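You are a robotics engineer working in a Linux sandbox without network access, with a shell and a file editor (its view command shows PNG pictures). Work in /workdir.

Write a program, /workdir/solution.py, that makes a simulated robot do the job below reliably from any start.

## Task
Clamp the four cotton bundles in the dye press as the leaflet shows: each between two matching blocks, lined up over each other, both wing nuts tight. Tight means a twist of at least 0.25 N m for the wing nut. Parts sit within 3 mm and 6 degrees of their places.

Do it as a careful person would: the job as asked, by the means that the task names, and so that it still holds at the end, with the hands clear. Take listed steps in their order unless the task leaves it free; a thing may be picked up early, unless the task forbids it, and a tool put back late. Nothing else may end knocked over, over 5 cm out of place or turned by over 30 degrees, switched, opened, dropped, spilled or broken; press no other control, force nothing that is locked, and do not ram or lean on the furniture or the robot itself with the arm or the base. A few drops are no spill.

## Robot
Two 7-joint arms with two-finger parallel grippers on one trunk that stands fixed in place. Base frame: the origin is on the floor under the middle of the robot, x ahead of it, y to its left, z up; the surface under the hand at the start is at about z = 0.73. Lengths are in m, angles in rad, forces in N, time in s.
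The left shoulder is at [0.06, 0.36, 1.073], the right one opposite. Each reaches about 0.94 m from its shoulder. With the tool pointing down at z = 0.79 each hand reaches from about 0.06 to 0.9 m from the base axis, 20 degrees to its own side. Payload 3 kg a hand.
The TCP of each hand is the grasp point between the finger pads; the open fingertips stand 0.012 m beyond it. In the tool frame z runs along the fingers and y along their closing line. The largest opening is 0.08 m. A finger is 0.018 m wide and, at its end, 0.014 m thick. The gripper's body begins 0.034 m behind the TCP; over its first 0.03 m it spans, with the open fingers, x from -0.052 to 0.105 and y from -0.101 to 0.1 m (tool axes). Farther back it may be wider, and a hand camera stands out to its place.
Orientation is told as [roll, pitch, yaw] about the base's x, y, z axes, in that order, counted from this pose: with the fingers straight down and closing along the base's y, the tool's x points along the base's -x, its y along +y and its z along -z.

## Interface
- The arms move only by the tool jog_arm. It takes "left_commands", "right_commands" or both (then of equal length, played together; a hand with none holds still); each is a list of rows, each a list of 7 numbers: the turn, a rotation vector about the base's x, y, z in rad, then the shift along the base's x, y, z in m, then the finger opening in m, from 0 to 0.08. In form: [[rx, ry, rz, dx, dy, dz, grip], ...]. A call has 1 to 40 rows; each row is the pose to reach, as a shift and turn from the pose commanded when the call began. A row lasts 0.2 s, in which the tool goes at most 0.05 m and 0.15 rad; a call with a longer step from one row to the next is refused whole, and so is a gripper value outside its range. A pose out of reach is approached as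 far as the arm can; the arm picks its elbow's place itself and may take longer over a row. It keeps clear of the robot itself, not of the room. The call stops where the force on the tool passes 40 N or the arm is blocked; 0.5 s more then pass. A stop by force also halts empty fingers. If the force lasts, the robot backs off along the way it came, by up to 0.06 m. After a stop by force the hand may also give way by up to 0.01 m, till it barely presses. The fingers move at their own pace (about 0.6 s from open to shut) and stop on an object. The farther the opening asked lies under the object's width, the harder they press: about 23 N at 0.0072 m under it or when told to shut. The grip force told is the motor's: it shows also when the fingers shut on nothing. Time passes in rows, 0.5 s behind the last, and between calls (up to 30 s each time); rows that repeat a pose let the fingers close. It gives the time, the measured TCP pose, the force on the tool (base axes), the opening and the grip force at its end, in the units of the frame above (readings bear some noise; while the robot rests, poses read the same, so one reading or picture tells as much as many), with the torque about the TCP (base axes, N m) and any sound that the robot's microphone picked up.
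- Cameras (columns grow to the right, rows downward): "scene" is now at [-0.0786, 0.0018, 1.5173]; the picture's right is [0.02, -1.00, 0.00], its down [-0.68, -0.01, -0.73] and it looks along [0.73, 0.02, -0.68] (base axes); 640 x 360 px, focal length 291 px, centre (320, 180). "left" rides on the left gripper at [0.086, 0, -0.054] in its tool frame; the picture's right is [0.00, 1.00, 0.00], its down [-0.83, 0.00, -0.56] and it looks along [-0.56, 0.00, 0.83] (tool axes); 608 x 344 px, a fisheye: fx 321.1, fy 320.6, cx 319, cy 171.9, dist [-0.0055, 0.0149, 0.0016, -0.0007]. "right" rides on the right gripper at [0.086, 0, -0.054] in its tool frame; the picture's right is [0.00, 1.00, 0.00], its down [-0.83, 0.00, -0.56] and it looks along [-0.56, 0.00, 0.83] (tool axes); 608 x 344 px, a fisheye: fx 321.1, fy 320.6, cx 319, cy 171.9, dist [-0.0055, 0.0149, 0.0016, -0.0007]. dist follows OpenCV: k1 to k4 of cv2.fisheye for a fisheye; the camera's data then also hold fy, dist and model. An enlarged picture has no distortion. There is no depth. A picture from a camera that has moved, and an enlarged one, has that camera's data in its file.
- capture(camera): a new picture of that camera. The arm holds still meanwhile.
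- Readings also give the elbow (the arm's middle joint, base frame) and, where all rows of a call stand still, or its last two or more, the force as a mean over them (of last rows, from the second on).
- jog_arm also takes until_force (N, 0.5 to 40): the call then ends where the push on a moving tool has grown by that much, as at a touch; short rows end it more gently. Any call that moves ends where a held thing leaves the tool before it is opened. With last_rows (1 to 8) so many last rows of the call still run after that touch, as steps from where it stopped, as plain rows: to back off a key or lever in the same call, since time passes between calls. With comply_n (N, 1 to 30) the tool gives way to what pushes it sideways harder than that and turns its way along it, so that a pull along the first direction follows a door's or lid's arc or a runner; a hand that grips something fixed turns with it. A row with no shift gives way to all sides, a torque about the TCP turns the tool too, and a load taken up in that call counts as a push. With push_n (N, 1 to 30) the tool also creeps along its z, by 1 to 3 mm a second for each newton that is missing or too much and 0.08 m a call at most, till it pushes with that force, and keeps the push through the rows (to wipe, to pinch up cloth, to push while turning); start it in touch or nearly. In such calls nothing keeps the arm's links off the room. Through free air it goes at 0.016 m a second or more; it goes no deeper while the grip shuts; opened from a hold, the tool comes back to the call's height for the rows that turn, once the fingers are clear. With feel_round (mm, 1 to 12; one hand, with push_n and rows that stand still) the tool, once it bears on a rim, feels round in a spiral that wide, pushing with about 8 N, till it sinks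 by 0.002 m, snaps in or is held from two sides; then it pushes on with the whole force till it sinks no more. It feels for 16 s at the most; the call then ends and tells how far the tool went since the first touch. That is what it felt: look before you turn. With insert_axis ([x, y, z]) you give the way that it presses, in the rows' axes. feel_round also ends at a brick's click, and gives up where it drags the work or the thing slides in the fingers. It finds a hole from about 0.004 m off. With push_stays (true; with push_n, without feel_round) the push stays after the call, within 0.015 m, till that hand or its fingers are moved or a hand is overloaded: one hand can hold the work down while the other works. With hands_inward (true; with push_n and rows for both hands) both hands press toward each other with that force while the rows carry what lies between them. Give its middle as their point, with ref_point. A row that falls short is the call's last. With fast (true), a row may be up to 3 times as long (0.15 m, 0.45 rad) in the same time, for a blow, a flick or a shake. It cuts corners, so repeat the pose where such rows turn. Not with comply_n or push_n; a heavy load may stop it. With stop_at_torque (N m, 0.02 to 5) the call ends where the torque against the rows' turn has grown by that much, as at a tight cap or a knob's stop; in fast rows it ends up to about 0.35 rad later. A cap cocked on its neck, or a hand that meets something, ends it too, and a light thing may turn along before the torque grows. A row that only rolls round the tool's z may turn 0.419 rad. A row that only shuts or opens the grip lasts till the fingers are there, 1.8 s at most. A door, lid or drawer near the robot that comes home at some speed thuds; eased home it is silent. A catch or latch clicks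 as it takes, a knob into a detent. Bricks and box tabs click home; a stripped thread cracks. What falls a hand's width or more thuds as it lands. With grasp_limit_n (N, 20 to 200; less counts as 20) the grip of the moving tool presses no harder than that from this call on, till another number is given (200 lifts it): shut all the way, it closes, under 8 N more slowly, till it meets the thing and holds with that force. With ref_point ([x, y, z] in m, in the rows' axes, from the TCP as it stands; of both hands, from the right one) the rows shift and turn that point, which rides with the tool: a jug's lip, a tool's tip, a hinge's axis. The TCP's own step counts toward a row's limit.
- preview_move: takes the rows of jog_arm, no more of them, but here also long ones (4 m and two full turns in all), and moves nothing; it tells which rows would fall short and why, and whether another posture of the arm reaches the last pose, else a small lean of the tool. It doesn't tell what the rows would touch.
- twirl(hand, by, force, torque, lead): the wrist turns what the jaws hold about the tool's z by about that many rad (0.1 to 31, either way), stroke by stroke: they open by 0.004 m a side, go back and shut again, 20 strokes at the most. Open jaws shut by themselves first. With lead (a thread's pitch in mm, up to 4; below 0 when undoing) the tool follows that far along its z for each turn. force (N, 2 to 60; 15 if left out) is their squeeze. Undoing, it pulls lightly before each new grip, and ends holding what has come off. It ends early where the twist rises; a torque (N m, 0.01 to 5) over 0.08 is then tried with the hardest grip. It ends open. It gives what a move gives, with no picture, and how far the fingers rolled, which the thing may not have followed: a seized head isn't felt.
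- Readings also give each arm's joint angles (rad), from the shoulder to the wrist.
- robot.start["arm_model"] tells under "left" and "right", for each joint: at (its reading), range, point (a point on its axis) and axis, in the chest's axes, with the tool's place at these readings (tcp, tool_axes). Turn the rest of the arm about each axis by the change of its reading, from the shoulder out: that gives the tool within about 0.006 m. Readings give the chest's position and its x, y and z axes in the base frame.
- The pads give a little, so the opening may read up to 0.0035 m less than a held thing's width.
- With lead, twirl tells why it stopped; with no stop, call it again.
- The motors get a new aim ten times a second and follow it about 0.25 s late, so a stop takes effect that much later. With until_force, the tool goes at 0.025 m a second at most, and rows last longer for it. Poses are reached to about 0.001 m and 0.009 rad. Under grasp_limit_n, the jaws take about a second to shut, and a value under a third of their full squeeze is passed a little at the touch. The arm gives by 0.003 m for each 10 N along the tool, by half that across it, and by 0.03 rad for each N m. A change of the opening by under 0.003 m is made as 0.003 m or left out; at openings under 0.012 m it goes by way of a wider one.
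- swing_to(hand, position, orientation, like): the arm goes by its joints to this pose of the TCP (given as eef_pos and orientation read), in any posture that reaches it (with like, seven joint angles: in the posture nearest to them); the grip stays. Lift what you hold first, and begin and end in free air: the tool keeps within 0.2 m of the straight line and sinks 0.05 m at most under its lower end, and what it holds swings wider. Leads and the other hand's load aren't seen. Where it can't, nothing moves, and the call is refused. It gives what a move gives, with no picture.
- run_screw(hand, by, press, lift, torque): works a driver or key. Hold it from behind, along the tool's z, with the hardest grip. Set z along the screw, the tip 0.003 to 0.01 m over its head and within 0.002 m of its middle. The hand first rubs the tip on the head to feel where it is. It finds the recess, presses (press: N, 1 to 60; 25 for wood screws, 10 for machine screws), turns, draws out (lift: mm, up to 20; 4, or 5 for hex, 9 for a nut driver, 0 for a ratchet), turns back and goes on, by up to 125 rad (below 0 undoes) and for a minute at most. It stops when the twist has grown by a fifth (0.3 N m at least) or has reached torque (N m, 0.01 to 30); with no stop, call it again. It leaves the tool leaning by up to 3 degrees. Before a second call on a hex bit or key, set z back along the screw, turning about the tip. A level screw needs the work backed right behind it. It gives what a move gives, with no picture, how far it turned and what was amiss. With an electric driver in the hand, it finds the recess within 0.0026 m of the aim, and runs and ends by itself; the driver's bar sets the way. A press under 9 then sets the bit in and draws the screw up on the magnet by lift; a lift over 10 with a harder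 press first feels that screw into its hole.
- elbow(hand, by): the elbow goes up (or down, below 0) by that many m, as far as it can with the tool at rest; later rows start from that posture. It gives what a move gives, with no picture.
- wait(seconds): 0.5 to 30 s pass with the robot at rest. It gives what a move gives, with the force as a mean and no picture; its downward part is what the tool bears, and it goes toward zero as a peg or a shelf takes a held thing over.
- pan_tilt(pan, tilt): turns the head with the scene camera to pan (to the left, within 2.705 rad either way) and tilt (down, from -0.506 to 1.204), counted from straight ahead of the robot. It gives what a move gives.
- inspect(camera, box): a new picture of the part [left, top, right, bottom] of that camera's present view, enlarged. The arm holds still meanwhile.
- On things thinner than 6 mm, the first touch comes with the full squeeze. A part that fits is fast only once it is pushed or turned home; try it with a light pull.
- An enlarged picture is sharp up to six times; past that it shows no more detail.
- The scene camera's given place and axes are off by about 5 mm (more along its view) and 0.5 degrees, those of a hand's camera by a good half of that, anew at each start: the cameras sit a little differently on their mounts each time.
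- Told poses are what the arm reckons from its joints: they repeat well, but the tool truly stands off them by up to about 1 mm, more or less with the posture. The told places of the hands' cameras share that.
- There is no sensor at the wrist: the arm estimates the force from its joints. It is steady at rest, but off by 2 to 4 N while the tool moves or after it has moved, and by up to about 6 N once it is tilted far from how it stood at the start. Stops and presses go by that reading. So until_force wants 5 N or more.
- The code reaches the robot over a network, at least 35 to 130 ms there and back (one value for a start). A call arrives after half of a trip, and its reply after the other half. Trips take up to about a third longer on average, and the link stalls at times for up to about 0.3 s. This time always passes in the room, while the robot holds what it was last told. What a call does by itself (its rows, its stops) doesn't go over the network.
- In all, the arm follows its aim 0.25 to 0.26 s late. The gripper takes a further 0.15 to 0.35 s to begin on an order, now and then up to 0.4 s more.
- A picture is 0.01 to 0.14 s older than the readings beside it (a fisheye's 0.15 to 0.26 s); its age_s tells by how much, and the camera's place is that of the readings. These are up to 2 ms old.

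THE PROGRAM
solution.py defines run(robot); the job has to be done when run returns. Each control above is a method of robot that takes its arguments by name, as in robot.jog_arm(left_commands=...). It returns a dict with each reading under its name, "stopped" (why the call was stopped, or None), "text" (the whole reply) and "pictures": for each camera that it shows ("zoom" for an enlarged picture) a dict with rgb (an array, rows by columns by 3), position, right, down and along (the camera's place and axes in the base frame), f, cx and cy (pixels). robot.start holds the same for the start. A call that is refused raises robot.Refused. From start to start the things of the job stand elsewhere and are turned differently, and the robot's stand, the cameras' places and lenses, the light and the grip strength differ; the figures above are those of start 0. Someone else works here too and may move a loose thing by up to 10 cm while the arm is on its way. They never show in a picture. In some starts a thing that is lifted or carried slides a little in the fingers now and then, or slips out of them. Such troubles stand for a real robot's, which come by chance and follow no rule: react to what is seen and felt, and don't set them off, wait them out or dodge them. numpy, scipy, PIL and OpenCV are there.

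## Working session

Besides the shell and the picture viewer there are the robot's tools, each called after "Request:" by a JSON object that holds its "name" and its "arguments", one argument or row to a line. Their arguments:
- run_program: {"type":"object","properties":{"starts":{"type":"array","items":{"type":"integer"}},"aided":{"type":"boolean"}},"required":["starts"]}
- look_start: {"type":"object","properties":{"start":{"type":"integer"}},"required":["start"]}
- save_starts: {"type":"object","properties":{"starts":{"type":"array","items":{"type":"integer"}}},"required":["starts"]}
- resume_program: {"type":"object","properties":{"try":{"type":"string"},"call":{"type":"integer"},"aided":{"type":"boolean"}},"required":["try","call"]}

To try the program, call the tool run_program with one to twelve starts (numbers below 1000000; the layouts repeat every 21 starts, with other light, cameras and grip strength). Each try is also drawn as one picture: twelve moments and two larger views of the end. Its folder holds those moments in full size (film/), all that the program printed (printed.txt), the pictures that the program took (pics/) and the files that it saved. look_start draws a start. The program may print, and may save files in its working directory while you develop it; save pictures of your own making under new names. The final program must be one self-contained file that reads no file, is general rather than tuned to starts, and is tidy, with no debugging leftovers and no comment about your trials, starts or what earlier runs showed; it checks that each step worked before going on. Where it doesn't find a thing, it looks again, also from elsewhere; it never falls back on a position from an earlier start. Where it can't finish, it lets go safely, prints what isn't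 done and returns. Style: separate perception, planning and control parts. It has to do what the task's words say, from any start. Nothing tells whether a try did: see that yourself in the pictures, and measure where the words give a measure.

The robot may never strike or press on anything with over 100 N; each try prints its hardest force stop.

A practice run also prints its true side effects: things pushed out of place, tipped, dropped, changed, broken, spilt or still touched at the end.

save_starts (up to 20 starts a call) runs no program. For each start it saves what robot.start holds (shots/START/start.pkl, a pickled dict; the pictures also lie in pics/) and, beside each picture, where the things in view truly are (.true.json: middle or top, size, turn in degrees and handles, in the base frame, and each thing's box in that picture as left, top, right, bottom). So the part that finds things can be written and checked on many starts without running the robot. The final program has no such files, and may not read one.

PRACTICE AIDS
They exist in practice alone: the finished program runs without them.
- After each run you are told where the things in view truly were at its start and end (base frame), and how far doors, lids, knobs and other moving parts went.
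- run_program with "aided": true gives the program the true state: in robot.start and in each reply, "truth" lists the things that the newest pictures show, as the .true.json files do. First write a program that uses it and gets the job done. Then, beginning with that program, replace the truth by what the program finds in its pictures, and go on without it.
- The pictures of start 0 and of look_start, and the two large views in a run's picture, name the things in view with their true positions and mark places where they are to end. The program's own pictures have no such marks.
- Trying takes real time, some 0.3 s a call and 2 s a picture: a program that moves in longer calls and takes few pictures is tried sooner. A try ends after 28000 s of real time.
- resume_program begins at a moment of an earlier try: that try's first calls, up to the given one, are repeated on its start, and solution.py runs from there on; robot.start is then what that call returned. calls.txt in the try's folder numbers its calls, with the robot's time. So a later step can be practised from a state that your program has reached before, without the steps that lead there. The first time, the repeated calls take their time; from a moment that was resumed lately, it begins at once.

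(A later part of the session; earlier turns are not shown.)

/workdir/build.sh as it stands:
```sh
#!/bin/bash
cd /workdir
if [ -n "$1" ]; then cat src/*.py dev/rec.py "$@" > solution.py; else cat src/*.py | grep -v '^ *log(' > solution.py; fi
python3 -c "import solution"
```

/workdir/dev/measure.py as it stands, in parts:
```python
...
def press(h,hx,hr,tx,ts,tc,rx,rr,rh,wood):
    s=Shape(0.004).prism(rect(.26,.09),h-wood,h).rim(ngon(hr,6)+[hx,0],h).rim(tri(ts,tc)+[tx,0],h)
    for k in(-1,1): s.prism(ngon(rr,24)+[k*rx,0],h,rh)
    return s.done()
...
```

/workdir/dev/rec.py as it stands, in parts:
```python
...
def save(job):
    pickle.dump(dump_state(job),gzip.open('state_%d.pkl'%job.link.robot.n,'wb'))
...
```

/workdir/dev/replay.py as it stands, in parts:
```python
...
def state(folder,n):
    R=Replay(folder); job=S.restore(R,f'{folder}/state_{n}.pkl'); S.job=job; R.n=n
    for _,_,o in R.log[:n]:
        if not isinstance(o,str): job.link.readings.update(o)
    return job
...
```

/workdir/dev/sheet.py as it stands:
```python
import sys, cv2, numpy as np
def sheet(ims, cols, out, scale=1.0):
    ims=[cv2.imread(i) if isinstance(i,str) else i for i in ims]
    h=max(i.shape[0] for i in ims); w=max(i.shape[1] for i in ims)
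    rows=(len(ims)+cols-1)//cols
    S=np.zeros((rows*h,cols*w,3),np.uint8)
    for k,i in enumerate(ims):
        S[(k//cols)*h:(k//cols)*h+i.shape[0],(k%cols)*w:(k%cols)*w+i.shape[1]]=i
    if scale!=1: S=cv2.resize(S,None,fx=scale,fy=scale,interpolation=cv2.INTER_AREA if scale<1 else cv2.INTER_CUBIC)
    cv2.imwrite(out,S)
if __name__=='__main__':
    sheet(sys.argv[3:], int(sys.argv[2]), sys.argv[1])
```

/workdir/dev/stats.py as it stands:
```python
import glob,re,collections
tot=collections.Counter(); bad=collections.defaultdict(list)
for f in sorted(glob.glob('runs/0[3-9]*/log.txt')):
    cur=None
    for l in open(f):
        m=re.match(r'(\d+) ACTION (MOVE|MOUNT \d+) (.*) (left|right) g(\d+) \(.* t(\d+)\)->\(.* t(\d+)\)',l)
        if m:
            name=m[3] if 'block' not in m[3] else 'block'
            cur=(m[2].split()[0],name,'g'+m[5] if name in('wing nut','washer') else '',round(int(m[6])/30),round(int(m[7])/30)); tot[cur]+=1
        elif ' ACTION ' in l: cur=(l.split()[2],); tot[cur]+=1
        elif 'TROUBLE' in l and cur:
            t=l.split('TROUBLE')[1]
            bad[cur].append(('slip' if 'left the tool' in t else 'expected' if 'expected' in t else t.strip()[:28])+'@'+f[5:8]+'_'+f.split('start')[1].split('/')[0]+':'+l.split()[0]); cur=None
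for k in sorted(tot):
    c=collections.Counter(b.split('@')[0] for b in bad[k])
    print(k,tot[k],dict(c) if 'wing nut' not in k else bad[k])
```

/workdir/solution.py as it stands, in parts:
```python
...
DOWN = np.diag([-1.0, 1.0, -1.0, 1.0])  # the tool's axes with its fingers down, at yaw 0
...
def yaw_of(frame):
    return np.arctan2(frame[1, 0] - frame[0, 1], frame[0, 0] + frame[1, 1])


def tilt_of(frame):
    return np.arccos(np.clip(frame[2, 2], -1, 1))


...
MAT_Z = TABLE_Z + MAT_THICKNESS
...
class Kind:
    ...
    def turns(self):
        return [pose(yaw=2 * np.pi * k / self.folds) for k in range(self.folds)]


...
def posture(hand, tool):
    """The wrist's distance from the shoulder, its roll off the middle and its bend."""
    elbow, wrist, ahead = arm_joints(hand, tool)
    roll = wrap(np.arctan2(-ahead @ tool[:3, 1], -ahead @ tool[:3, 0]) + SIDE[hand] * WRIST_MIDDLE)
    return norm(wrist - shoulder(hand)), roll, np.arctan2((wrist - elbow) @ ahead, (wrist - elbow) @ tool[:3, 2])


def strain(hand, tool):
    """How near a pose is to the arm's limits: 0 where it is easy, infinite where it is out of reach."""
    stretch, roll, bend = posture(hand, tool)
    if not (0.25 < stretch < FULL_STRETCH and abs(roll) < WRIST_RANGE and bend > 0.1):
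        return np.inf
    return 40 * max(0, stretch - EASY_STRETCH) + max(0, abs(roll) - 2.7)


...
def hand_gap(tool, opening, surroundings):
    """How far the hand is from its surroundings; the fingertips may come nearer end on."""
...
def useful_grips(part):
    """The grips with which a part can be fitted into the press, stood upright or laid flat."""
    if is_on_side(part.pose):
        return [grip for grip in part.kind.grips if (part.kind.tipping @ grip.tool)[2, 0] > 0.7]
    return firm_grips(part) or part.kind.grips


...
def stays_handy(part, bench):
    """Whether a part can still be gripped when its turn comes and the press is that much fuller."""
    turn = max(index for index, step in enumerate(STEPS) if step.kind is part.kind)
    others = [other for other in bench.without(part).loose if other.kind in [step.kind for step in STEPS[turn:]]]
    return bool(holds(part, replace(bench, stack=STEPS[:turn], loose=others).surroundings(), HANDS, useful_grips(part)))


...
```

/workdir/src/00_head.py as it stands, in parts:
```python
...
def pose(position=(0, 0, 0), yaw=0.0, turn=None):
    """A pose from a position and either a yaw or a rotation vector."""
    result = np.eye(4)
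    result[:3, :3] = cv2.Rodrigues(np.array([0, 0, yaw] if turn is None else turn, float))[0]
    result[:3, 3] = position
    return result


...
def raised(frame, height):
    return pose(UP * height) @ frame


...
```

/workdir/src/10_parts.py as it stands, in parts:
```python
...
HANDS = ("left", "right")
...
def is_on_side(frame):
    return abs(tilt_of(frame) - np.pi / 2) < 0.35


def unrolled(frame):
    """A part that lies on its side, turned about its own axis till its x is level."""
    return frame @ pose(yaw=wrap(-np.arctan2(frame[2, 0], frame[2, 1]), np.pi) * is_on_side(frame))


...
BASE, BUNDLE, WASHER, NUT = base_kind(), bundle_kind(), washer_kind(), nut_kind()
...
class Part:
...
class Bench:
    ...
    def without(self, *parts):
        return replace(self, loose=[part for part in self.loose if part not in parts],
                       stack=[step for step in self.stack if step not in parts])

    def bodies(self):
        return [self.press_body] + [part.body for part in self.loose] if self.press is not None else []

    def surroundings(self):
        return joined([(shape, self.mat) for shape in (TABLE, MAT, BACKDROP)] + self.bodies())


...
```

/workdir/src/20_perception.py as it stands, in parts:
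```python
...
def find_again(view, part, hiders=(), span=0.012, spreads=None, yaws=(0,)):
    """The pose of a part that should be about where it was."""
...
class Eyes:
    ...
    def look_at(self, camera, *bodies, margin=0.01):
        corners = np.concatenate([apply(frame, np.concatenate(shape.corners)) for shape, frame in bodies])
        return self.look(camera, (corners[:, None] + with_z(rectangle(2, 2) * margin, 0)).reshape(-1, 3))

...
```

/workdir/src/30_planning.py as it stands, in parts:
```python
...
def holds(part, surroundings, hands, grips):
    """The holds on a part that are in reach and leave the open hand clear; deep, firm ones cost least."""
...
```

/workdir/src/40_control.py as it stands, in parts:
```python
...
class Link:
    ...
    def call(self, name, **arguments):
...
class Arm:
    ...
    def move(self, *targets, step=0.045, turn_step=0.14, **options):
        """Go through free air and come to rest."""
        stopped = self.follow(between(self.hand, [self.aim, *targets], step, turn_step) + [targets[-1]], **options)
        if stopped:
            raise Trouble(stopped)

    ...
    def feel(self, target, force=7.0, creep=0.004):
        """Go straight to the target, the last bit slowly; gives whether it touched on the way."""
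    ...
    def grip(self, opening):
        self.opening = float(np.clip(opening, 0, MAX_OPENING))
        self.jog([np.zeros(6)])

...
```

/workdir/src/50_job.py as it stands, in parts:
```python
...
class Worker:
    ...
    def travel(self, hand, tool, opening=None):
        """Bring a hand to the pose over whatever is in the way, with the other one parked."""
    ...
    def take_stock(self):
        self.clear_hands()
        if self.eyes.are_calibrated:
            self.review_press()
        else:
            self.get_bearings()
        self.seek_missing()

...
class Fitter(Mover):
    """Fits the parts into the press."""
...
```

```bash
cd /workdir; show(){ awk -v n=$2 '$1<=n+14 && $1>=n-22' runs/$1/log.txt | grep -v "whole press\|^[0-9]* press\| stop \| top " | cut -c1-130 | awk '/ACTION MOVE wing/{p=1} p'; echo; }; show 035_start23 691; show 062_start49 529; show 070_start110 449; show 070_start110 527; show 070_start118 647; show 035_start9 542; show 044_start43 564; show 062_start72 570
```

```text
686 ACTION MOVE wing nut left g7 (0.715 0.518 0.738 y99 t90)->(0.746 0.569 0.743 y90 t32)
691 seen 0.25/125 [0.2 -2.5 0.0] [-17.9 -3.7 3.0]
691 seen 0.23/119 [-1.9 -1.9 -2.1] [-17.2 0.4 -1.5]
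691 TROUBLE the wing nut isn't where it was expected
705 missing ['wing nut']

508 ACTION MOVE wing nut right g9 (0.634 -0.139 0.747 y-29 t90)->(0.630 -0.148 0.752 y59 t32)
514 seen 0.97/160 [0.1 0.2 0.0] [-8.2 -14.2 0.6]
517 width -2.3
519 seen 0.99/147 [0.3 0.4 0.0] [0.2 -0.5 0.5]
519 seen 0.99/147 [-0.3 -0.7 0.5] [-0.1 -0.3 -0.5]
523 held 0.99/148 [0.2 0.0 0.0] [0.4 -1.3 -0.2]
529 seen 0.52/157 [-0.7 1.3 0.0] [-0.0 -0.0 22.5]
529 seen 0.61/163 [0.6 1.9 -0.0] [0.1 -9.1 39.4]
529 TROUBLE the wing nut isn't where it was expected 
539 scene wing nut 0.88/161 [629.4 -147.9 739.0] [0.0 -0.0 94.3]
539 ACTION MOUNT 17 wing nut right g0 (0.629 -0.148 0.739 y94 t0)->(0.736 -0.109 0.883 y90 t0)
542 seen 0.92/154 [-0.8 -0.0 0.0] [0.0 0.0 0.2]

436 ACTION MOVE wing nut right g9 (0.533 -0.147 0.747 y2 t90)->(0.536 -0.159 0.752 y119 t32)
439 seen 0.99/160 [0.1 0.2 0.0] [0.4 -17.3 -0.1]
442 width -2.2
444 seen 0.97/146 [-0.2 0.9 0.0] [-0.3 1.7 1.5]
444 seen 1.00/147 [0.4 -1.9 1.4] [0.9 -1.4 -1.4]
448 held 0.99/147 [0.0 0.1 -0.2] [0.6 -0.3 -0.3]
449 TROUBLE the arm fell short of its aim 
463 scene wing nut 0.90/163 [533.7 -148.5 746.8] [89.3 -13.5 17.5]
463 ACTION MOVE wing nut left g9 (0.510 -0.095 0.747 y-138 t90)->(0.519 -0.086 0.752 y119 t32)

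509 ACTION MOVE wing nut right g9 (0.534 -0.148 0.747 y2 t89)->(0.535 -0.160 0.752 y29 t32)
512 seen 0.99/160 [-0.5 1.0 0.0] [0.5 -17.3 0.1]
515 width -2.2
517 seen 0.99/146 [-0.2 1.0 0.0] [-0.1 2.1 -0.0]
517 seen 0.99/147 [0.3 -1.7 1.2] [0.6 -1.0 -1.0]
521 held 0.99/146 [0.1 -0.0 0.1] [-0.4 -0.9 -0.2]
527 seen 0.51/138 [0.6 1.8 -0.0] [0.0 0.0 36.7]
527 seen 0.59/158 [-0.4 1.7 -4.6] [0.1 5.7 39.1]
527 TROUBLE the wing nut isn't where it was expected 
537 scene wing nut 0.90/160 [535.0 -158.2 739.0] [-0.0 0.0 64.2]
537 ACTION MOUNT 17 wing nut right g0 (0.535 -0.158 0.739 y64 t0)->(0.673 -0.150 0.883 y60 t0)
540 seen 0.96/156 [0.3 0.8 0.0] [0.0 -0.0 0.6]

629 ACTION MOVE wing nut right g9 (0.722 -0.433 0.747 y-60 t90)->(0.713 -0.440 0.752 y0 t32)
632 seen 0.97/160 [0.4 0.0 0.0] [-14.9 -7.9 0.2]
635 width -2.0
637 seen 0.99/147 [0.4 0.4 0.0] [0.4 0.1 0.8]
637 seen 0.99/147 [-1.1 -0.8 0.9] [-0.5 -0.7 -0.8]
641 held 0.99/147 [-0.0 0.0 -0.2] [0.2 0.0 0.0]
647 seen 0.56/156 [1.7 1.6 0.0] [-0.0 0.0 28.1]
647 seen 0.62/157 [2.4 0.4 -0.3] [-9.1 -0.9 42.6]
647 TROUBLE the wing nut isn't where it was expected 
657 scene wing nut 0.85/161 [715.2 -438.1 739.0] [-0.0 0.0 48.2]
657 ACTION MOUNT 17 wing nut right g0 (0.715 -0.438 0.739 y48 t0)->(0.703 -0.151 0.883 y58 t0)
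660 seen 0.96/155 [-0.5 0.0 0.0] [0.0 0.0 0.8]

529 ACTION MOVE wing nut right g7 (0.606 -0.055 0.747 y-64 t90)->(0.623 -0.131 0.752 y59 t32)
535 seen 0.91/160 [0.3 0.4 0.0] [15.2 7.4 -0.1]
538 width -2.1
540 seen 0.97/147 [1.2 -0.1 0.0] [-0.8 -0.5 -0.3]
540 seen 0.97/149 [-1.9 -0.6 1.2] [0.8 0.1 1.1]
542 TROUBLE stopped in row 28 (right hand): the held thing left the tool; the commanded pose is now the measured one
553 scene wing nut 0.85/154 [583.5 -133.4 746.8] [60.8 -69.5 -52.1]
553 ACTION MOVE wing nut right g7 (0.583 -0.133 0.747 y-81 t88)->(0.615 -0.139 0.752 y59 t32)
556 seen 0.96/160 [-1.0 -0.9 0.0] [-16.5 -3.7 -0.2]

552 ACTION MOVE wing nut right g7 (0.591 -0.056 0.747 y-150 t90)->(0.586 -0.046 0.752 y180 t32)
558 seen 0.97/160 [0.5 0.1 0.0] [9.1 -14.5 -0.3]
561 width -2.1
563 seen 0.97/149 [0.1 -0.4 0.0] [-0.6 0.1 -0.3]
563 seen 0.97/149 [-0.4 0.8 0.6] [0.1 -0.4 0.5]
564 TROUBLE stopped in row 4 (right hand): the held thing left the tool; the commanded pose is now the measured one 
575 scene wing nut 0.79/161 [597.8 -57.4 746.8] [81.5 -36.7 -11.7]
575 ACTION MOVE wing nut right g7 (0.598 -0.057 0.747 y-31 t89)->(0.595 -0.064 0.752 y29 t32)
578 seen 0.98/160 [-0.5 -0.4 0.0] [-8.0 -14.2 -0.3]

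557 ACTION MOVE wing nut right g9 (0.601 -0.050 0.747 y-58 t90)->(0.620 -0.135 0.752 y59 t32)
563 seen 0.99/161 [0.7 0.8 0.0] [13.3 9.1 -0.9]
566 width -1.9
568 seen 0.96/147 [0.8 -0.2 0.0] [-0.8 -0.5 -0.0]
568 seen 0.98/149 [-1.7 -0.7 1.3] [1.6 0.1 1.5]
570 TROUBLE stopped in row 4 (right hand): the held thing left the tool; the commanded pose is now the measured one 
581 scene wing nut 0.93/162 [586.6 -39.7 746.8] [87.7 40.3 65.7]
581 ACTION MOVE wing nut right g10 (0.587 -0.040 0.747 y67 t89)->(0.637 -0.180 0.747 y0 t90)
584 seen 0.97/152 [-0.5 1.2 0.0] [15.4 -5.7 -0.4]
```

```bash
cd /workdir && cat dev/rec.py; cat dev/t_short.py; cat dev/t_walk.py; sed -n 1,60p dev/plan_sim.py
```

```text
# ---- dev: recorder
import pickle, time, traceback, gzip
FROM=None; STOP=lambda job:False; job=None
class Halt(BaseException): pass
class Rec:
    def __init__(s, robot):
        s.r=robot; s.start=robot.start; s.Refused=robot.Refused; s.n=0; s.f=open('rec.pkl','wb'); pickle.dump(dict(robot.start),s.f); s.truth=robot.start.get('truth')
    def __getattr__(s,name):
        def f(**kw):
            s.n+=1
            try: r=getattr(s.r,name)(**kw)
            except s.Refused as e:
                pickle.dump((name,kw,str(e)),s.f); raise
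            o=dict(r)
            o['pictures']={c:{**p,'rgb':cv2.imencode('.png',p['rgb'],[cv2.IMWRITE_PNG_COMPRESSION,1])[1]} for c,p in r['pictures'].items()}
            pickle.dump((name,kw,o),s.f); s.f.flush()
            if r.get('truth'): s.truth=r['truth']
            x=[l for l in r.get('text','').split('\n') if 'sound' in l.lower() or 'heard' in l.lower()]
            if r.get('stopped') or x: log('stop',str(r.get('stopped'))[:160],*x)
            return r
        return f
def main(robot):
    global job
    job=restore(robot,FROM) if FROM else Fitter(robot)
    try: print('UNDONE',work(job)[:1],len(job.bench.stack))
    except Halt: print('halted at',len(job.bench.stack))
    else: job.clear_hands()
LOGF=None
def run(robot):
    global LOGF
    LOGF=open('log.txt','w')
    try: main(Rec(robot))
    except Exception: print(traceback.format_exc()[-900:]); raise SystemExit(1)
    finally: print('cpu %d'%time.process_time())
def _f(v):
    if isinstance(v,(float,np.floating)): return '%.1f'%(v*1000) if abs(v)<0.05 else '%.2f'%v
    if isinstance(v,np.ndarray): return '['+' '.join('%.1f'%x for x in v.ravel())+']'
    P=lambda T:'(%.3f %.3f %.3f y%d t%d)'%(*T[:3,3],np.degrees(yaw_of(T)),np.degrees(tilt_of(T)))
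    if isinstance(v,Transfer): return f"{'MOUNT %d'%STEPS.index(v.step) if v.step else 'MOVE'} {v.part.kind.name} {v.take.hand} g{v.part.kind.grips.index(v.take.grip)} {P(v.take.pose)}->{P(v.put.pose)}"
    if isinstance(v,Drag): return f'DRAG {v.part.kind.name} {v.hand} {P(v.path[0]@DOWN)}->{P(v.path[-1]@DOWN)}'
    if isinstance(v,Walk): return f'WALK {P(v.goal)} '+' '.join('%d:%.3f,%.2f,%.3f'%(s.end,s.first_pull,s.yaw,s.last_pull) for s in v.strides)
    return str(v)[:200]
def log(*a):
    if a[0]=='STATE':
        save(a[1])
        if STOP(a[1]): raise Halt()
        return
    if len(a)==3 and isinstance(a[1],Fit):
        f,e=a[1],a[2]; a=(a[0],'%.2f/%d'%(f.support,f.shown),(f.pose-e)[:3,3]*1000,np.degrees(turn_of(f.pose@inv(e))))
    print('%d'%(job.link.robot.n if job else 0),' '.join(_f(v) for v in a),file=LOGF,flush=True)
def dump_state(job):
    b=job.bench; P=lambda ps:[(p.kind.name,p.pose) for p in ps]
    return dict(mat=b.mat,press=b.press,stack=[STEPS.index(s) for s in b.stack],loose=P(b.loose),offs=job.link.offsets,corr=job.eyes.corrections,mounts=job.eyes.mounts,
        lenses={c:{**l,'rgb':np.zeros(l['rgb'].shape,np.uint8)} for c,l in job.eyes.lenses.items()},
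        arms={h:(a.aim,a.opening) for h,a in job.arms.items()})
KINDS=BLOCKS+(BOARD,BAR,BUNDLE,WASHER,NUT)
def save(job):
    pickle.dump(dump_state(job),gzip.open('state_%d.pkl'%job.link.robot.n,'wb'))
def restore(robot,path):
    d=pickle.load(gzip.open(path,'rb')); K={k.name:k for k in KINDS}; P=lambda ps:[Part(K[n],T) for n,T in ps]
    robot.start=dict(robot.start); robot.start['pictures']=d['lenses']
    job=Fitter(robot); job.bench=Bench(d['mat'],d['press'],[STEPS[i] for i in d['stack']],P(d['loose']))
    job.eyes.corrections,job.eyes.mounts,job.link.offsets=d['corr'],d['mounts'],d['offs']; job.eyes.are_calibrated=True
    for h,(aim,op) in d['arms'].items():
        a=job.arms[h]; a.aim,a.opening=aim,op
        if norm((a.aim-a.tool)[:3,3])>0.0015: a.aim=a.tool
    return job

Arm.force=property(lambda s:np.array(s.link.readings[s.hand+"_contact_force"]))
MOST_SETBACKS=3
STOP=lambda job:True
MOST_SETBACKS=3
_na=next_action; _done=set()
def next_action(bench):
    n=len(bench.stack)
    if n in (5,12,15,17) and n not in _done:
        _done.add(n)
        ws=[w for w in single_strides(bench) if not w.blockers and awkwardness(w.goal,bench)<=max(2,awkwardness(bench.press,bench))
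            and abs(abs(yaw_of(w.goal))-np.pi/2)<0.3 and abs(w.goal[1,3])<0.06 and all(stays_handy(p,replace(bench,press=w.goal)) for p in bench.loose)]
        print('forced',n,len(ws))
        if ws: return max(ws,key=lambda w:w.cost+5*abs(wrap(yaw_of(w.goal)-yaw_of(bench.press))))
    return _na(bench)
import sys,json,time,numpy as np,cv2
sys.path.insert(0,'/workdir'); sys.path.insert(0,'/workdir/dev')
from solution import *
from sheet import sheet
np.set_printoptions(precision=3,suppress=True,linewidth=200)
K={k.name:k for k in BLOCKS+(BOARD,BAR,BUNDLE)}
def truth(i):
    th={}
    for c in ('scene','left','right'):
        for t in json.load(open(f'/workdir/shots/{i}/pics/000_{c}.true.json'))['things']: th[(t['name'],tuple(t['centre']))]=t
    return list(th.values())
def layout(i,seed=0):
    rng=np.random.default_rng(i*100+seed)
    th=truth(i if i<10 else int(rng.integers(10)))
    P=lambda t:pose((*t['centre'][:2],MAT_Z),np.radians(t['yaw']))
    loose=[Part(K[t['name']],P(t)) for t in th if t['name'] in K]
    press=P(th[0]); a,b=loose[0].pose,loose[1].pose
    mat=pose((a+b)[:3,3]/2,yaw_of(a)+np.pi/2)@pose((-0.095,0,0))
    if i>=10:
        T=pose((rng.uniform(0.63,0.855),rng.uniform(-0.06,0.06),MAT_Z),rng.uniform(-.03,.03))@inv(mat)
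        mat,press=T@mat,T@press
        for p in loose: p.pose=T@p.pose
    bench=Bench(mat,press,[],loose)
    for k in (WASHER,WASHER,NUT,NUT):
        while True:
            p=Part(k,mat@pose((rng.uniform(-0.17,-0.03) if k is WASHER else rng.uniform(-0.13,-0.09),rng.uniform(-0.16,0.14 if k is WASHER else 0.03),0),rng.uniform(-3.14,3.14))@(NUT.lying if k is NUT and rng.random()<0.6 else EYE))
            if min(o.gap(p.footprint) for o in [bench.base,*bench.loose])>0.003 and p.gap(bench.base.footprint)>0: break
        bench.loose.append(p)
    return bench
def draw(bench,extra=(),label=''):
    im=np.full((300,520,3),255,np.uint8); c=bench.mat[:2,3]
    px=lambda o:np.c_[260-(o[:,1]-c[1])*520,150-(o[:,0]-c[0])*520].round().astype(np.int32)
    cv2.polylines(im,[px(apply(bench.mat,with_z(rectangle(*MAT_SIZE),0)))],True,(0,150,0))
    for o in extra: cv2.polylines(im,[px(o)],True,(255,200,200))
    for p in [bench.base,*bench.loose]: cv2.polylines(im,[px(p.footprint)],True,(0,0,200) if p.kind in(NUT,WASHER) else (0,0,0))
    cv2.putText(im,label,(4,16),0,0.5,(0,0,0)); return im
def simulate(i,seed=0,ims=None,b=None):
    b=b or layout(i,seed); out=[]; T=[]; p0=b.press.copy()
    if ims is not None: ims.append(draw(b,label=str(i)))
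    for n in range(70):
        if not b.to_do: break
        t=time.time(); a=next_action(b); T.append(time.time()-t)
        if a is None: out.append('STUCK '+b.to_do[0].kind.name); break
        if isinstance(a,Walk):
            for s in a.strides: b.press=s.poses(b.press)[-1]
            out.append('WALK(%.3f,%.3f,%d)'%(*b.press[:2,3],np.degrees(yaw_of(b.press))))
            if ims is not None: ims.append(draw(b,a.swept,'walk'))
        elif isinstance(a,Drag): 
            way=(a.path[-1]-a.path[0])[:3,3]*[1,1,0]; end=np.sign(apply(inv(a.part.pose),a.path[0][:3,3])[0])
            a.part.pose=[*trailing(a.part.pose,end,way,TRAILS[0])][-1]; out.append('DRAG-%s%d'%(a.part.kind.name[:3],norm(way)*1000))
            if ims is not None: ims.append(draw(b,a.swept,'drag'))
        elif a.step: b.loose.remove(a.part); b.stack.append(a.step); out.append(a.take.hand[0].upper())
        else:
            a.part.pose=settled(a.put.pose,b.mat); out.append('(%s:%s%s)'%(a.take.hand[0],a.part.kind.name[:3],'' if a.take.grip.is_firm else '*'))
    if ims is not None and b.to_do: ims.append(draw(b,label='stuck'))
    print(i,p0[:2,3],'%d'%np.degrees(yaw_of(p0)),'n',len(out),'t %.0f/%.0f'%(max(T),sum(T)),' '.join(out),flush=True)
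    return b
if __name__=='__main__':
    ims=[]
    for i in eval(sys.argv[1]): simulate(i,0,ims)
```

```bash
cd /workdir && cat > dev/t_level.py <<'E'
def main(robot):
    global job
    job=Fitter(robot); job.take_stock(); b=job.bench; save(job)
    roll=lambda T: np.degrees(np.arcsin(T[2,0]))
    part=next(p for p in b.loose if p.kind is NUT and is_on_side(p.pose))
    print('survey roll %.1f t %.0f'%(roll(part.pose),job.link.readings['time_s']))
    hold=min(holds(part,b.without(part).surroundings(),HANDS,NUT.grips[9:11]),key=lambda h:h.cost)
    arm=job.travel(hold.hand,raised(hold.tool,0.04),hold.opening)
    part=Part(NUT,hold.pose)
    def see(tag):
        part.pose=find_again(job.eyes.look_at(arm.hand,part.body),part,b.bodies()[:1]); print(tag,'roll %.1f t %.1f w %.1f'%(roll(part.pose),job.link.readings['time_s'],arm.width*1000),(part.pose[:3,3]*1000).round(1))
    see('first')
    tool=unrolled(part.pose)@hold.grip.tool
    for h in (0.0105,0.0098):
        arm.opening=0.028; arm.move(raised(tool,0.02)); print(arm.feel(raised(tool,h),creep=0.003),arm.force)
        job.eyes.look_at(arm.hand,part.body)
        arm.opening=hold.opening; arm.move(raised(tool,0.02)); print('t',job.link.readings['time_s'])
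        for k in range(5):
            see('after'); job.link.call('wait',seconds=0.5*(k+1))
        tool=unrolled(part.pose)@hold.grip.tool
    for h in (0.0105,0.0098):
        arm.opening=0.028; arm.move(raised(tool,0.02)); arm.move(raised(tool,h),step=0.004)
        arm.grip(hold.opening); arm.move(tool,step=0.005); arm.grip(0); see('gripped')
        arm.grip(hold.opening); arm.move(raised(tool,0.03)); job.link.call('wait',seconds=10); see('left')
        tool=unrolled(part.pose)@hold.grip.tool
E
./build.sh dev/t_level.py
```

```text
(no output)
```

Request:
{"name": "run_program", "arguments": {
  "starts": [117],
  "aided": true
}}

```text
start 117: the program ran to its end; ended at 127 s after 92 calls; force stops 0; side effects: none; picture: runs/071_start117/film.png
truly, at the start (base frame, m): press base middle [0.732, -0.065, 0.817], turned -91.0 degrees; middle board middle [0.797, 0.234, 0.745], turned -91.0 degrees; clamp bar middle [0.787, -0.366, 0.746], turned -91.0 degrees; triangle block middle [0.61, 0.187, 0.746], turned -91.0 degrees; triangle block middle [0.698, 0.105, 0.746], turned -121.0 degrees; cotton bundle middle [0.593, -0.302, 0.748], turned -97.0 degrees; hexagon block middle [0.699, 0.341, 0.746], turned -66.0 degrees; hexagon block middle [0.608, 0.265, 0.746], turned -96.0 degrees; cotton bundle middle [0.591, -0.402, 0.748], turned -93.0 degrees; round block middle [0.696, 0.185, 0.746], turned -41.0 degrees; round block middle [0.605, 0.109, 0.746], turned -71.0 degrees; cotton bundle middle [0.688, -0.304, 0.748], turned -89.0 degrees; square block middle [0.609, 0.343, 0.746], turned -16.0 degrees; square block middle [0.698, 0.263, 0.746], turned -46.0 degrees; cotton bundle middle [0.686, -0.404, 0.748], turned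 -85.0 degrees; thick washer middle [0.545, -0.19, 0.743], turned 62.0 degrees
truly, at the end (base frame, m): press base middle [0.732, -0.065, 0.817], turned -91.0 degrees; middle board middle [0.797, 0.234, 0.745], turned -91.0 degrees; clamp bar middle [0.787, -0.366, 0.746], turned -91.0 degrees; triangle block middle [0.61, 0.187, 0.746], turned -91.0 degrees; triangle block middle [0.698, 0.105, 0.746], turned -121.0 degrees; cotton bundle middle [0.593, -0.302, 0.748], turned -97.0 degrees; hexagon block middle [0.699, 0.341, 0.746], turned -66.0 degrees; hexagon block middle [0.608, 0.265, 0.746], turned -96.0 degrees; cotton bundle middle [0.591, -0.402, 0.748], turned -93.0 degrees; round block middle [0.696, 0.185, 0.746], turned -41.0 degrees; round block middle [0.605, 0.109, 0.746], turned -71.0 degrees; cotton bundle middle [0.688, -0.304, 0.748], turned -89.0 degrees; square block middle [0.609, 0.343, 0.746], turned -16.0 degrees; square block middle [0.698, 0.263, 0.746], turned -46.0 degrees; cotton bundle middle [0.686, -0.404, 0.748], turned -85.0 degrees; thick washer middle [0.545, -0.19, 0.743], turned 62.0 degrees
survey roll 0.1 t 41
first roll -0.4 t 52.3 w 52.1 [ 598.4 -186.9  746.8]
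False [ 2.8  0.8 -0.7]
t 57.6
after roll -16.8 t 58.7 w 52.1 [ 597.5 -184.7  746.8]
after roll -16.5 t 59.9 w 52.1 [ 597.4 -184.7  746.8]
after roll -16.6 t 61.6 w 52.1 [ 597.4 -184.7  746.8]
after roll -16.6 t 63.8 w 52.1 [ 597.4 -184.6  746.8]
after roll -16.6 t 66.5 w 52.1 [ 597.4 -184.7  746.8]
False [1.4 2.  2.6]
t 74.3
after roll -16.8 t 75.4 w 52.1 [ 596.9 -184.1  746.8]
after roll -16.7 t 76.6 w 52.1 [ 596.8 -184.1  746.8]
after roll -16.5 t 78.2 w 52.1 [ 596.9 -184.1  746.8]
after roll -16.6 t 80.4 w 52.1 [ 596.9 -184.1  746.8]
after roll -16.8 t 83.1 w 52.1 [ 596.8 -184.1  746.8]
gripped roll 17.1 t 93.6 w 39.5 [ 595.5 -186.5  746.8]
left roll 17.3 t 106.3 w 51.5 [ 595.5 -186.4  746.8]
gripped roll -15.4 t 114.3 w 39.5 [ 594.6 -184.5  746.8]
left roll -16.5 t 126.9 w 51.5 [ 593.9 -184.5  746.8]
cpu 11
```

```bash
cd /workdir; ./build.sh dev/t_full.py; cat > /tmp/a.py <<'E'
import sys; sys.path.insert(0,'dev')
from replay import *
from solution import *
job=state('runs/070_start117',532); b=job.bench; p=b.loose[0]
print(np.degrees(yaw_of(unrolled(p.pose))),p.pose, b.press[:3,3])
sur=b.without(p).surroundings()
for h in holds(p,sur,HANDS,NUT.grips): print(h.hand,NUT.grips.index(h.grip),h.cost,h.grip in useful_grips(p))
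for fr in [unrolled(p.pose)@t for t in NUT.turns()]:
  for g in useful_grips(p):
    tool=fr@g.tool
    if tilt_of(tool@DOWN)<1.1: print(NUT.grips.index(g),[(h,np.round(posture(h,tool),3)) for h in HANDS],hand_gap(tool,g.width+0.01,sur))
print(stays_handy(p,b))
for yaw in np.arange(12)*np.pi/6:
    tool=pose((0.6,-0.25,MAT_Z),yaw)@NUT.tipping@NUT.grips[9].tool
    print(round(np.degrees(yaw)),[(h,np.round(posture(h,tool),2),strain(h,tool)) for h in HANDS])
E
python /tmp/a.py
```

```text
-18.433367452350968 [[ 0.892  -0.3238 -0.3156  0.6029]
 [-0.3185  0.0453 -0.9468 -0.191 ]
 [ 0.3208  0.9451 -0.0627  0.7468]
 [ 0.      0.      0.      1.    ]] [ 0.7115 -0.0322  0.7389]
9 [('left', array([0.71 , 2.879, 1.297])), ('right', array([0.477, 0.282, 0.54 ]))] 0.0024877189316275805
False
0 [('left', array([0.67, 2.08, 0.65]), 0), ('right', array([ 0.56, -0.14,  1.41]), 0)]
30 [('left', array([0.67, 2.1 , 0.1 ]), 0), ('right', array([ 0.49, -0.12,  1.05]), 0)]
60 [('left', array([ 0.67, -0.52,  0.23]), 0), ('right', array([ 0.45, -0.23,  0.73]), 0)]
90 [('left', array([ 0.67, -0.51,  0.78]), 0), ('right', array([ 0.45, -0.55,  0.51]), 0)]
120 [('left', array([ 0.73, -0.59,  1.43]), inf), ('right', array([ 0.44, -1.12,  0.55]), 0)]
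150 [('left', array([ 0.82, -0.32,  1.89]), inf), ('right', array([ 0.45, -1.38,  0.8 ]), 0)]
180 [('left', array([0.89, 0.03, 2.23]), inf), ('right', array([ 0.5 , -1.46,  1.13]), 0)]
210 [('left', array([0.94, 0.55, 2.43]), inf), ('right', array([ 0.57, -1.41,  1.49]), 0)]
240 [('left', array([0.93, 1.15, 2.4 ]), inf), ('right', array([ 0.64, -1.24,  1.84]), 0)]
270 [('left', array([0.88, 1.63, 2.16]), inf), ('right', array([ 0.68, -0.93,  2.07]), 0)]
300 [('left', array([0.8 , 1.96, 1.79]), inf), ('right', array([ 0.67, -0.55,  2.04]), 0)]
330 [('left', array([0.72, 2.14, 1.27]), inf), ('right', array([ 0.63, -0.28,  1.77]), 0)]
```

```bash
cd /workdir && cp -r src /tmp/src_before_sweep && sed -n 1,148p src/00_head.py
```

```text
"""Clamp four cotton bundles in the dye press, in the order of its leaflet.

The file has five parts: geometry and the models of the parts, perception (pictures to poses),
planning (poses to grips, paths and places), control (arm moves) and the job that joins them.
Poses are 4 x 4 matrices in the robot's base frame; a part's origin is the middle of its underside.
"""
from collections import Counter
from contextlib import suppress
from dataclasses import dataclass, field, replace
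from functools import cache
from itertools import product
from typing import NamedTuple

import cv2
import numpy as np
from numpy.linalg import inv, norm
from scipy.optimize import least_squares
from scipy.spatial.transform import Rotation


class Trouble(Exception):
    """A step didn't go as planned; after a new look it can be tried again."""


# ======================================================================================
# Geometry
# ======================================================================================

EYE = np.eye(4)
UP = np.array([0.0, 0.0, 1.0])
DOWN = np.diag([-1.0, 1.0, -1.0, 1.0])  # the tool's axes with its fingers down, at yaw 0


def pose(position=(0, 0, 0), yaw=0.0, turn=None):
    """A pose from a position and either a yaw or a rotation vector."""
    result = np.eye(4)
    result[:3, :3] = cv2.Rodrigues(np.array([0, 0, yaw] if turn is None else turn, float))[0]
    result[:3, 3] = position
    return result


def apply(frame, points):
    return np.asarray(points) @ frame[:3, :3].T + frame[:3, 3]


def moved(frame, change):
    """The pose after a shift and a turn about its own origin, both in the outer axes."""
    result = pose(turn=change[3:6]) @ frame
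    result[:3, 3] = frame[:3, 3] + change[:3]
    return result


def swivelled(frame, angles):
    return [moved(frame, (0, 0, 0, 0, 0, angle)) for angle in angles]


def swung(frame, centre, angle):
    """The pose after a turn about the upright line through the centre."""
    return pose(centre, angle) @ pose(-centre) @ frame


def raised(frame, height):
    return pose(UP * height) @ frame


def at_height(frame, z):
    return raised(frame, z - frame[2, 3])


def turn_of(frame):
    return Rotation.from_matrix(frame[:3, :3]).as_rotvec()


def yaw_of(frame):
    return np.arctan2(frame[1, 0] - frame[0, 1], frame[0, 0] + frame[1, 1])


def tilt_of(frame):
    return np.arccos(np.clip(frame[2, 2], -1, 1))


def levelled(frame):
    return pose(frame[:3, 3], yaw_of(frame))


def wrap(angle, period=2 * np.pi):
    return (angle + period / 2) % period - period / 2


def unit(vectors):
    return vectors / np.maximum(norm(vectors, axis=-1, keepdims=True), 1e-12)


def heading(angle):
    return np.stack([np.cos(angle), np.sin(angle)], -1)


def rectangle(length, width):
    return np.array([[1, -1], [1, 1], [-1, 1], [-1, -1]]) * [length / 2, width / 2]


def polygon(radius, corners):
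    return radius * heading(np.arange(corners) * 2 * np.pi / corners)


def cut_triangle(to_side, to_corner):
    """A triangle with its corners cut off; one cut corner points along y."""
    normals = heading(np.radians(-90 + 60 * np.arange(7)))
    offsets = np.array([to_side, to_corner] * 4)
    return np.array([np.linalg.solve(normals[i:i + 2], offsets[i:i + 2]) for i in range(6)])


def outward(outline):
    """The outer normals of an outline that runs counterclockwise."""
    return unit(np.roll(outline, -1, 0) - outline)[:, ::-1] * [1, -1]


def grown(outline, margin):
    after, before = outward(outline), np.roll(outward(outline), 1, 0)
    return outline + margin * (after + before) / (1 + (after * before).sum(1, keepdims=True))


def with_z(points, z):
    points = np.asarray(points, float)
    return np.concatenate([points, np.full(points.shape[:-1] + (1,), z)], -1)


def grid(*axes):
    return np.stack(np.meshgrid(*axes, indexing="ij"), -1).reshape(-1, len(axes))


def box_gap(points, half_sizes):
    """Distance of points from a box about the origin; below 0 inside it."""
    over = np.abs(points) - half_sizes
    return norm(np.maximum(over, 0), axis=-1) + np.minimum(over.max(-1), 0)


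def hull(points):
    return cv2.convexHull(np.array(points, np.float32)[:, :2].copy())[:, 0].astype(float)


def outline_gaps(points, outline):
    """How far each point is from a convex outline, seen from above; 0 inside it."""
    sides, ways = np.roll(outline, -1, 0) - outline, points[:, None, :2] - outline
    along = np.clip((ways * sides).sum(2) / (sides ** 2).sum(1), 0, 1)
    return norm(ways - along[..., None] * sides, axis=2).min(1) * ((ways * outward(outline)).sum(2) > 0).any(1)
```

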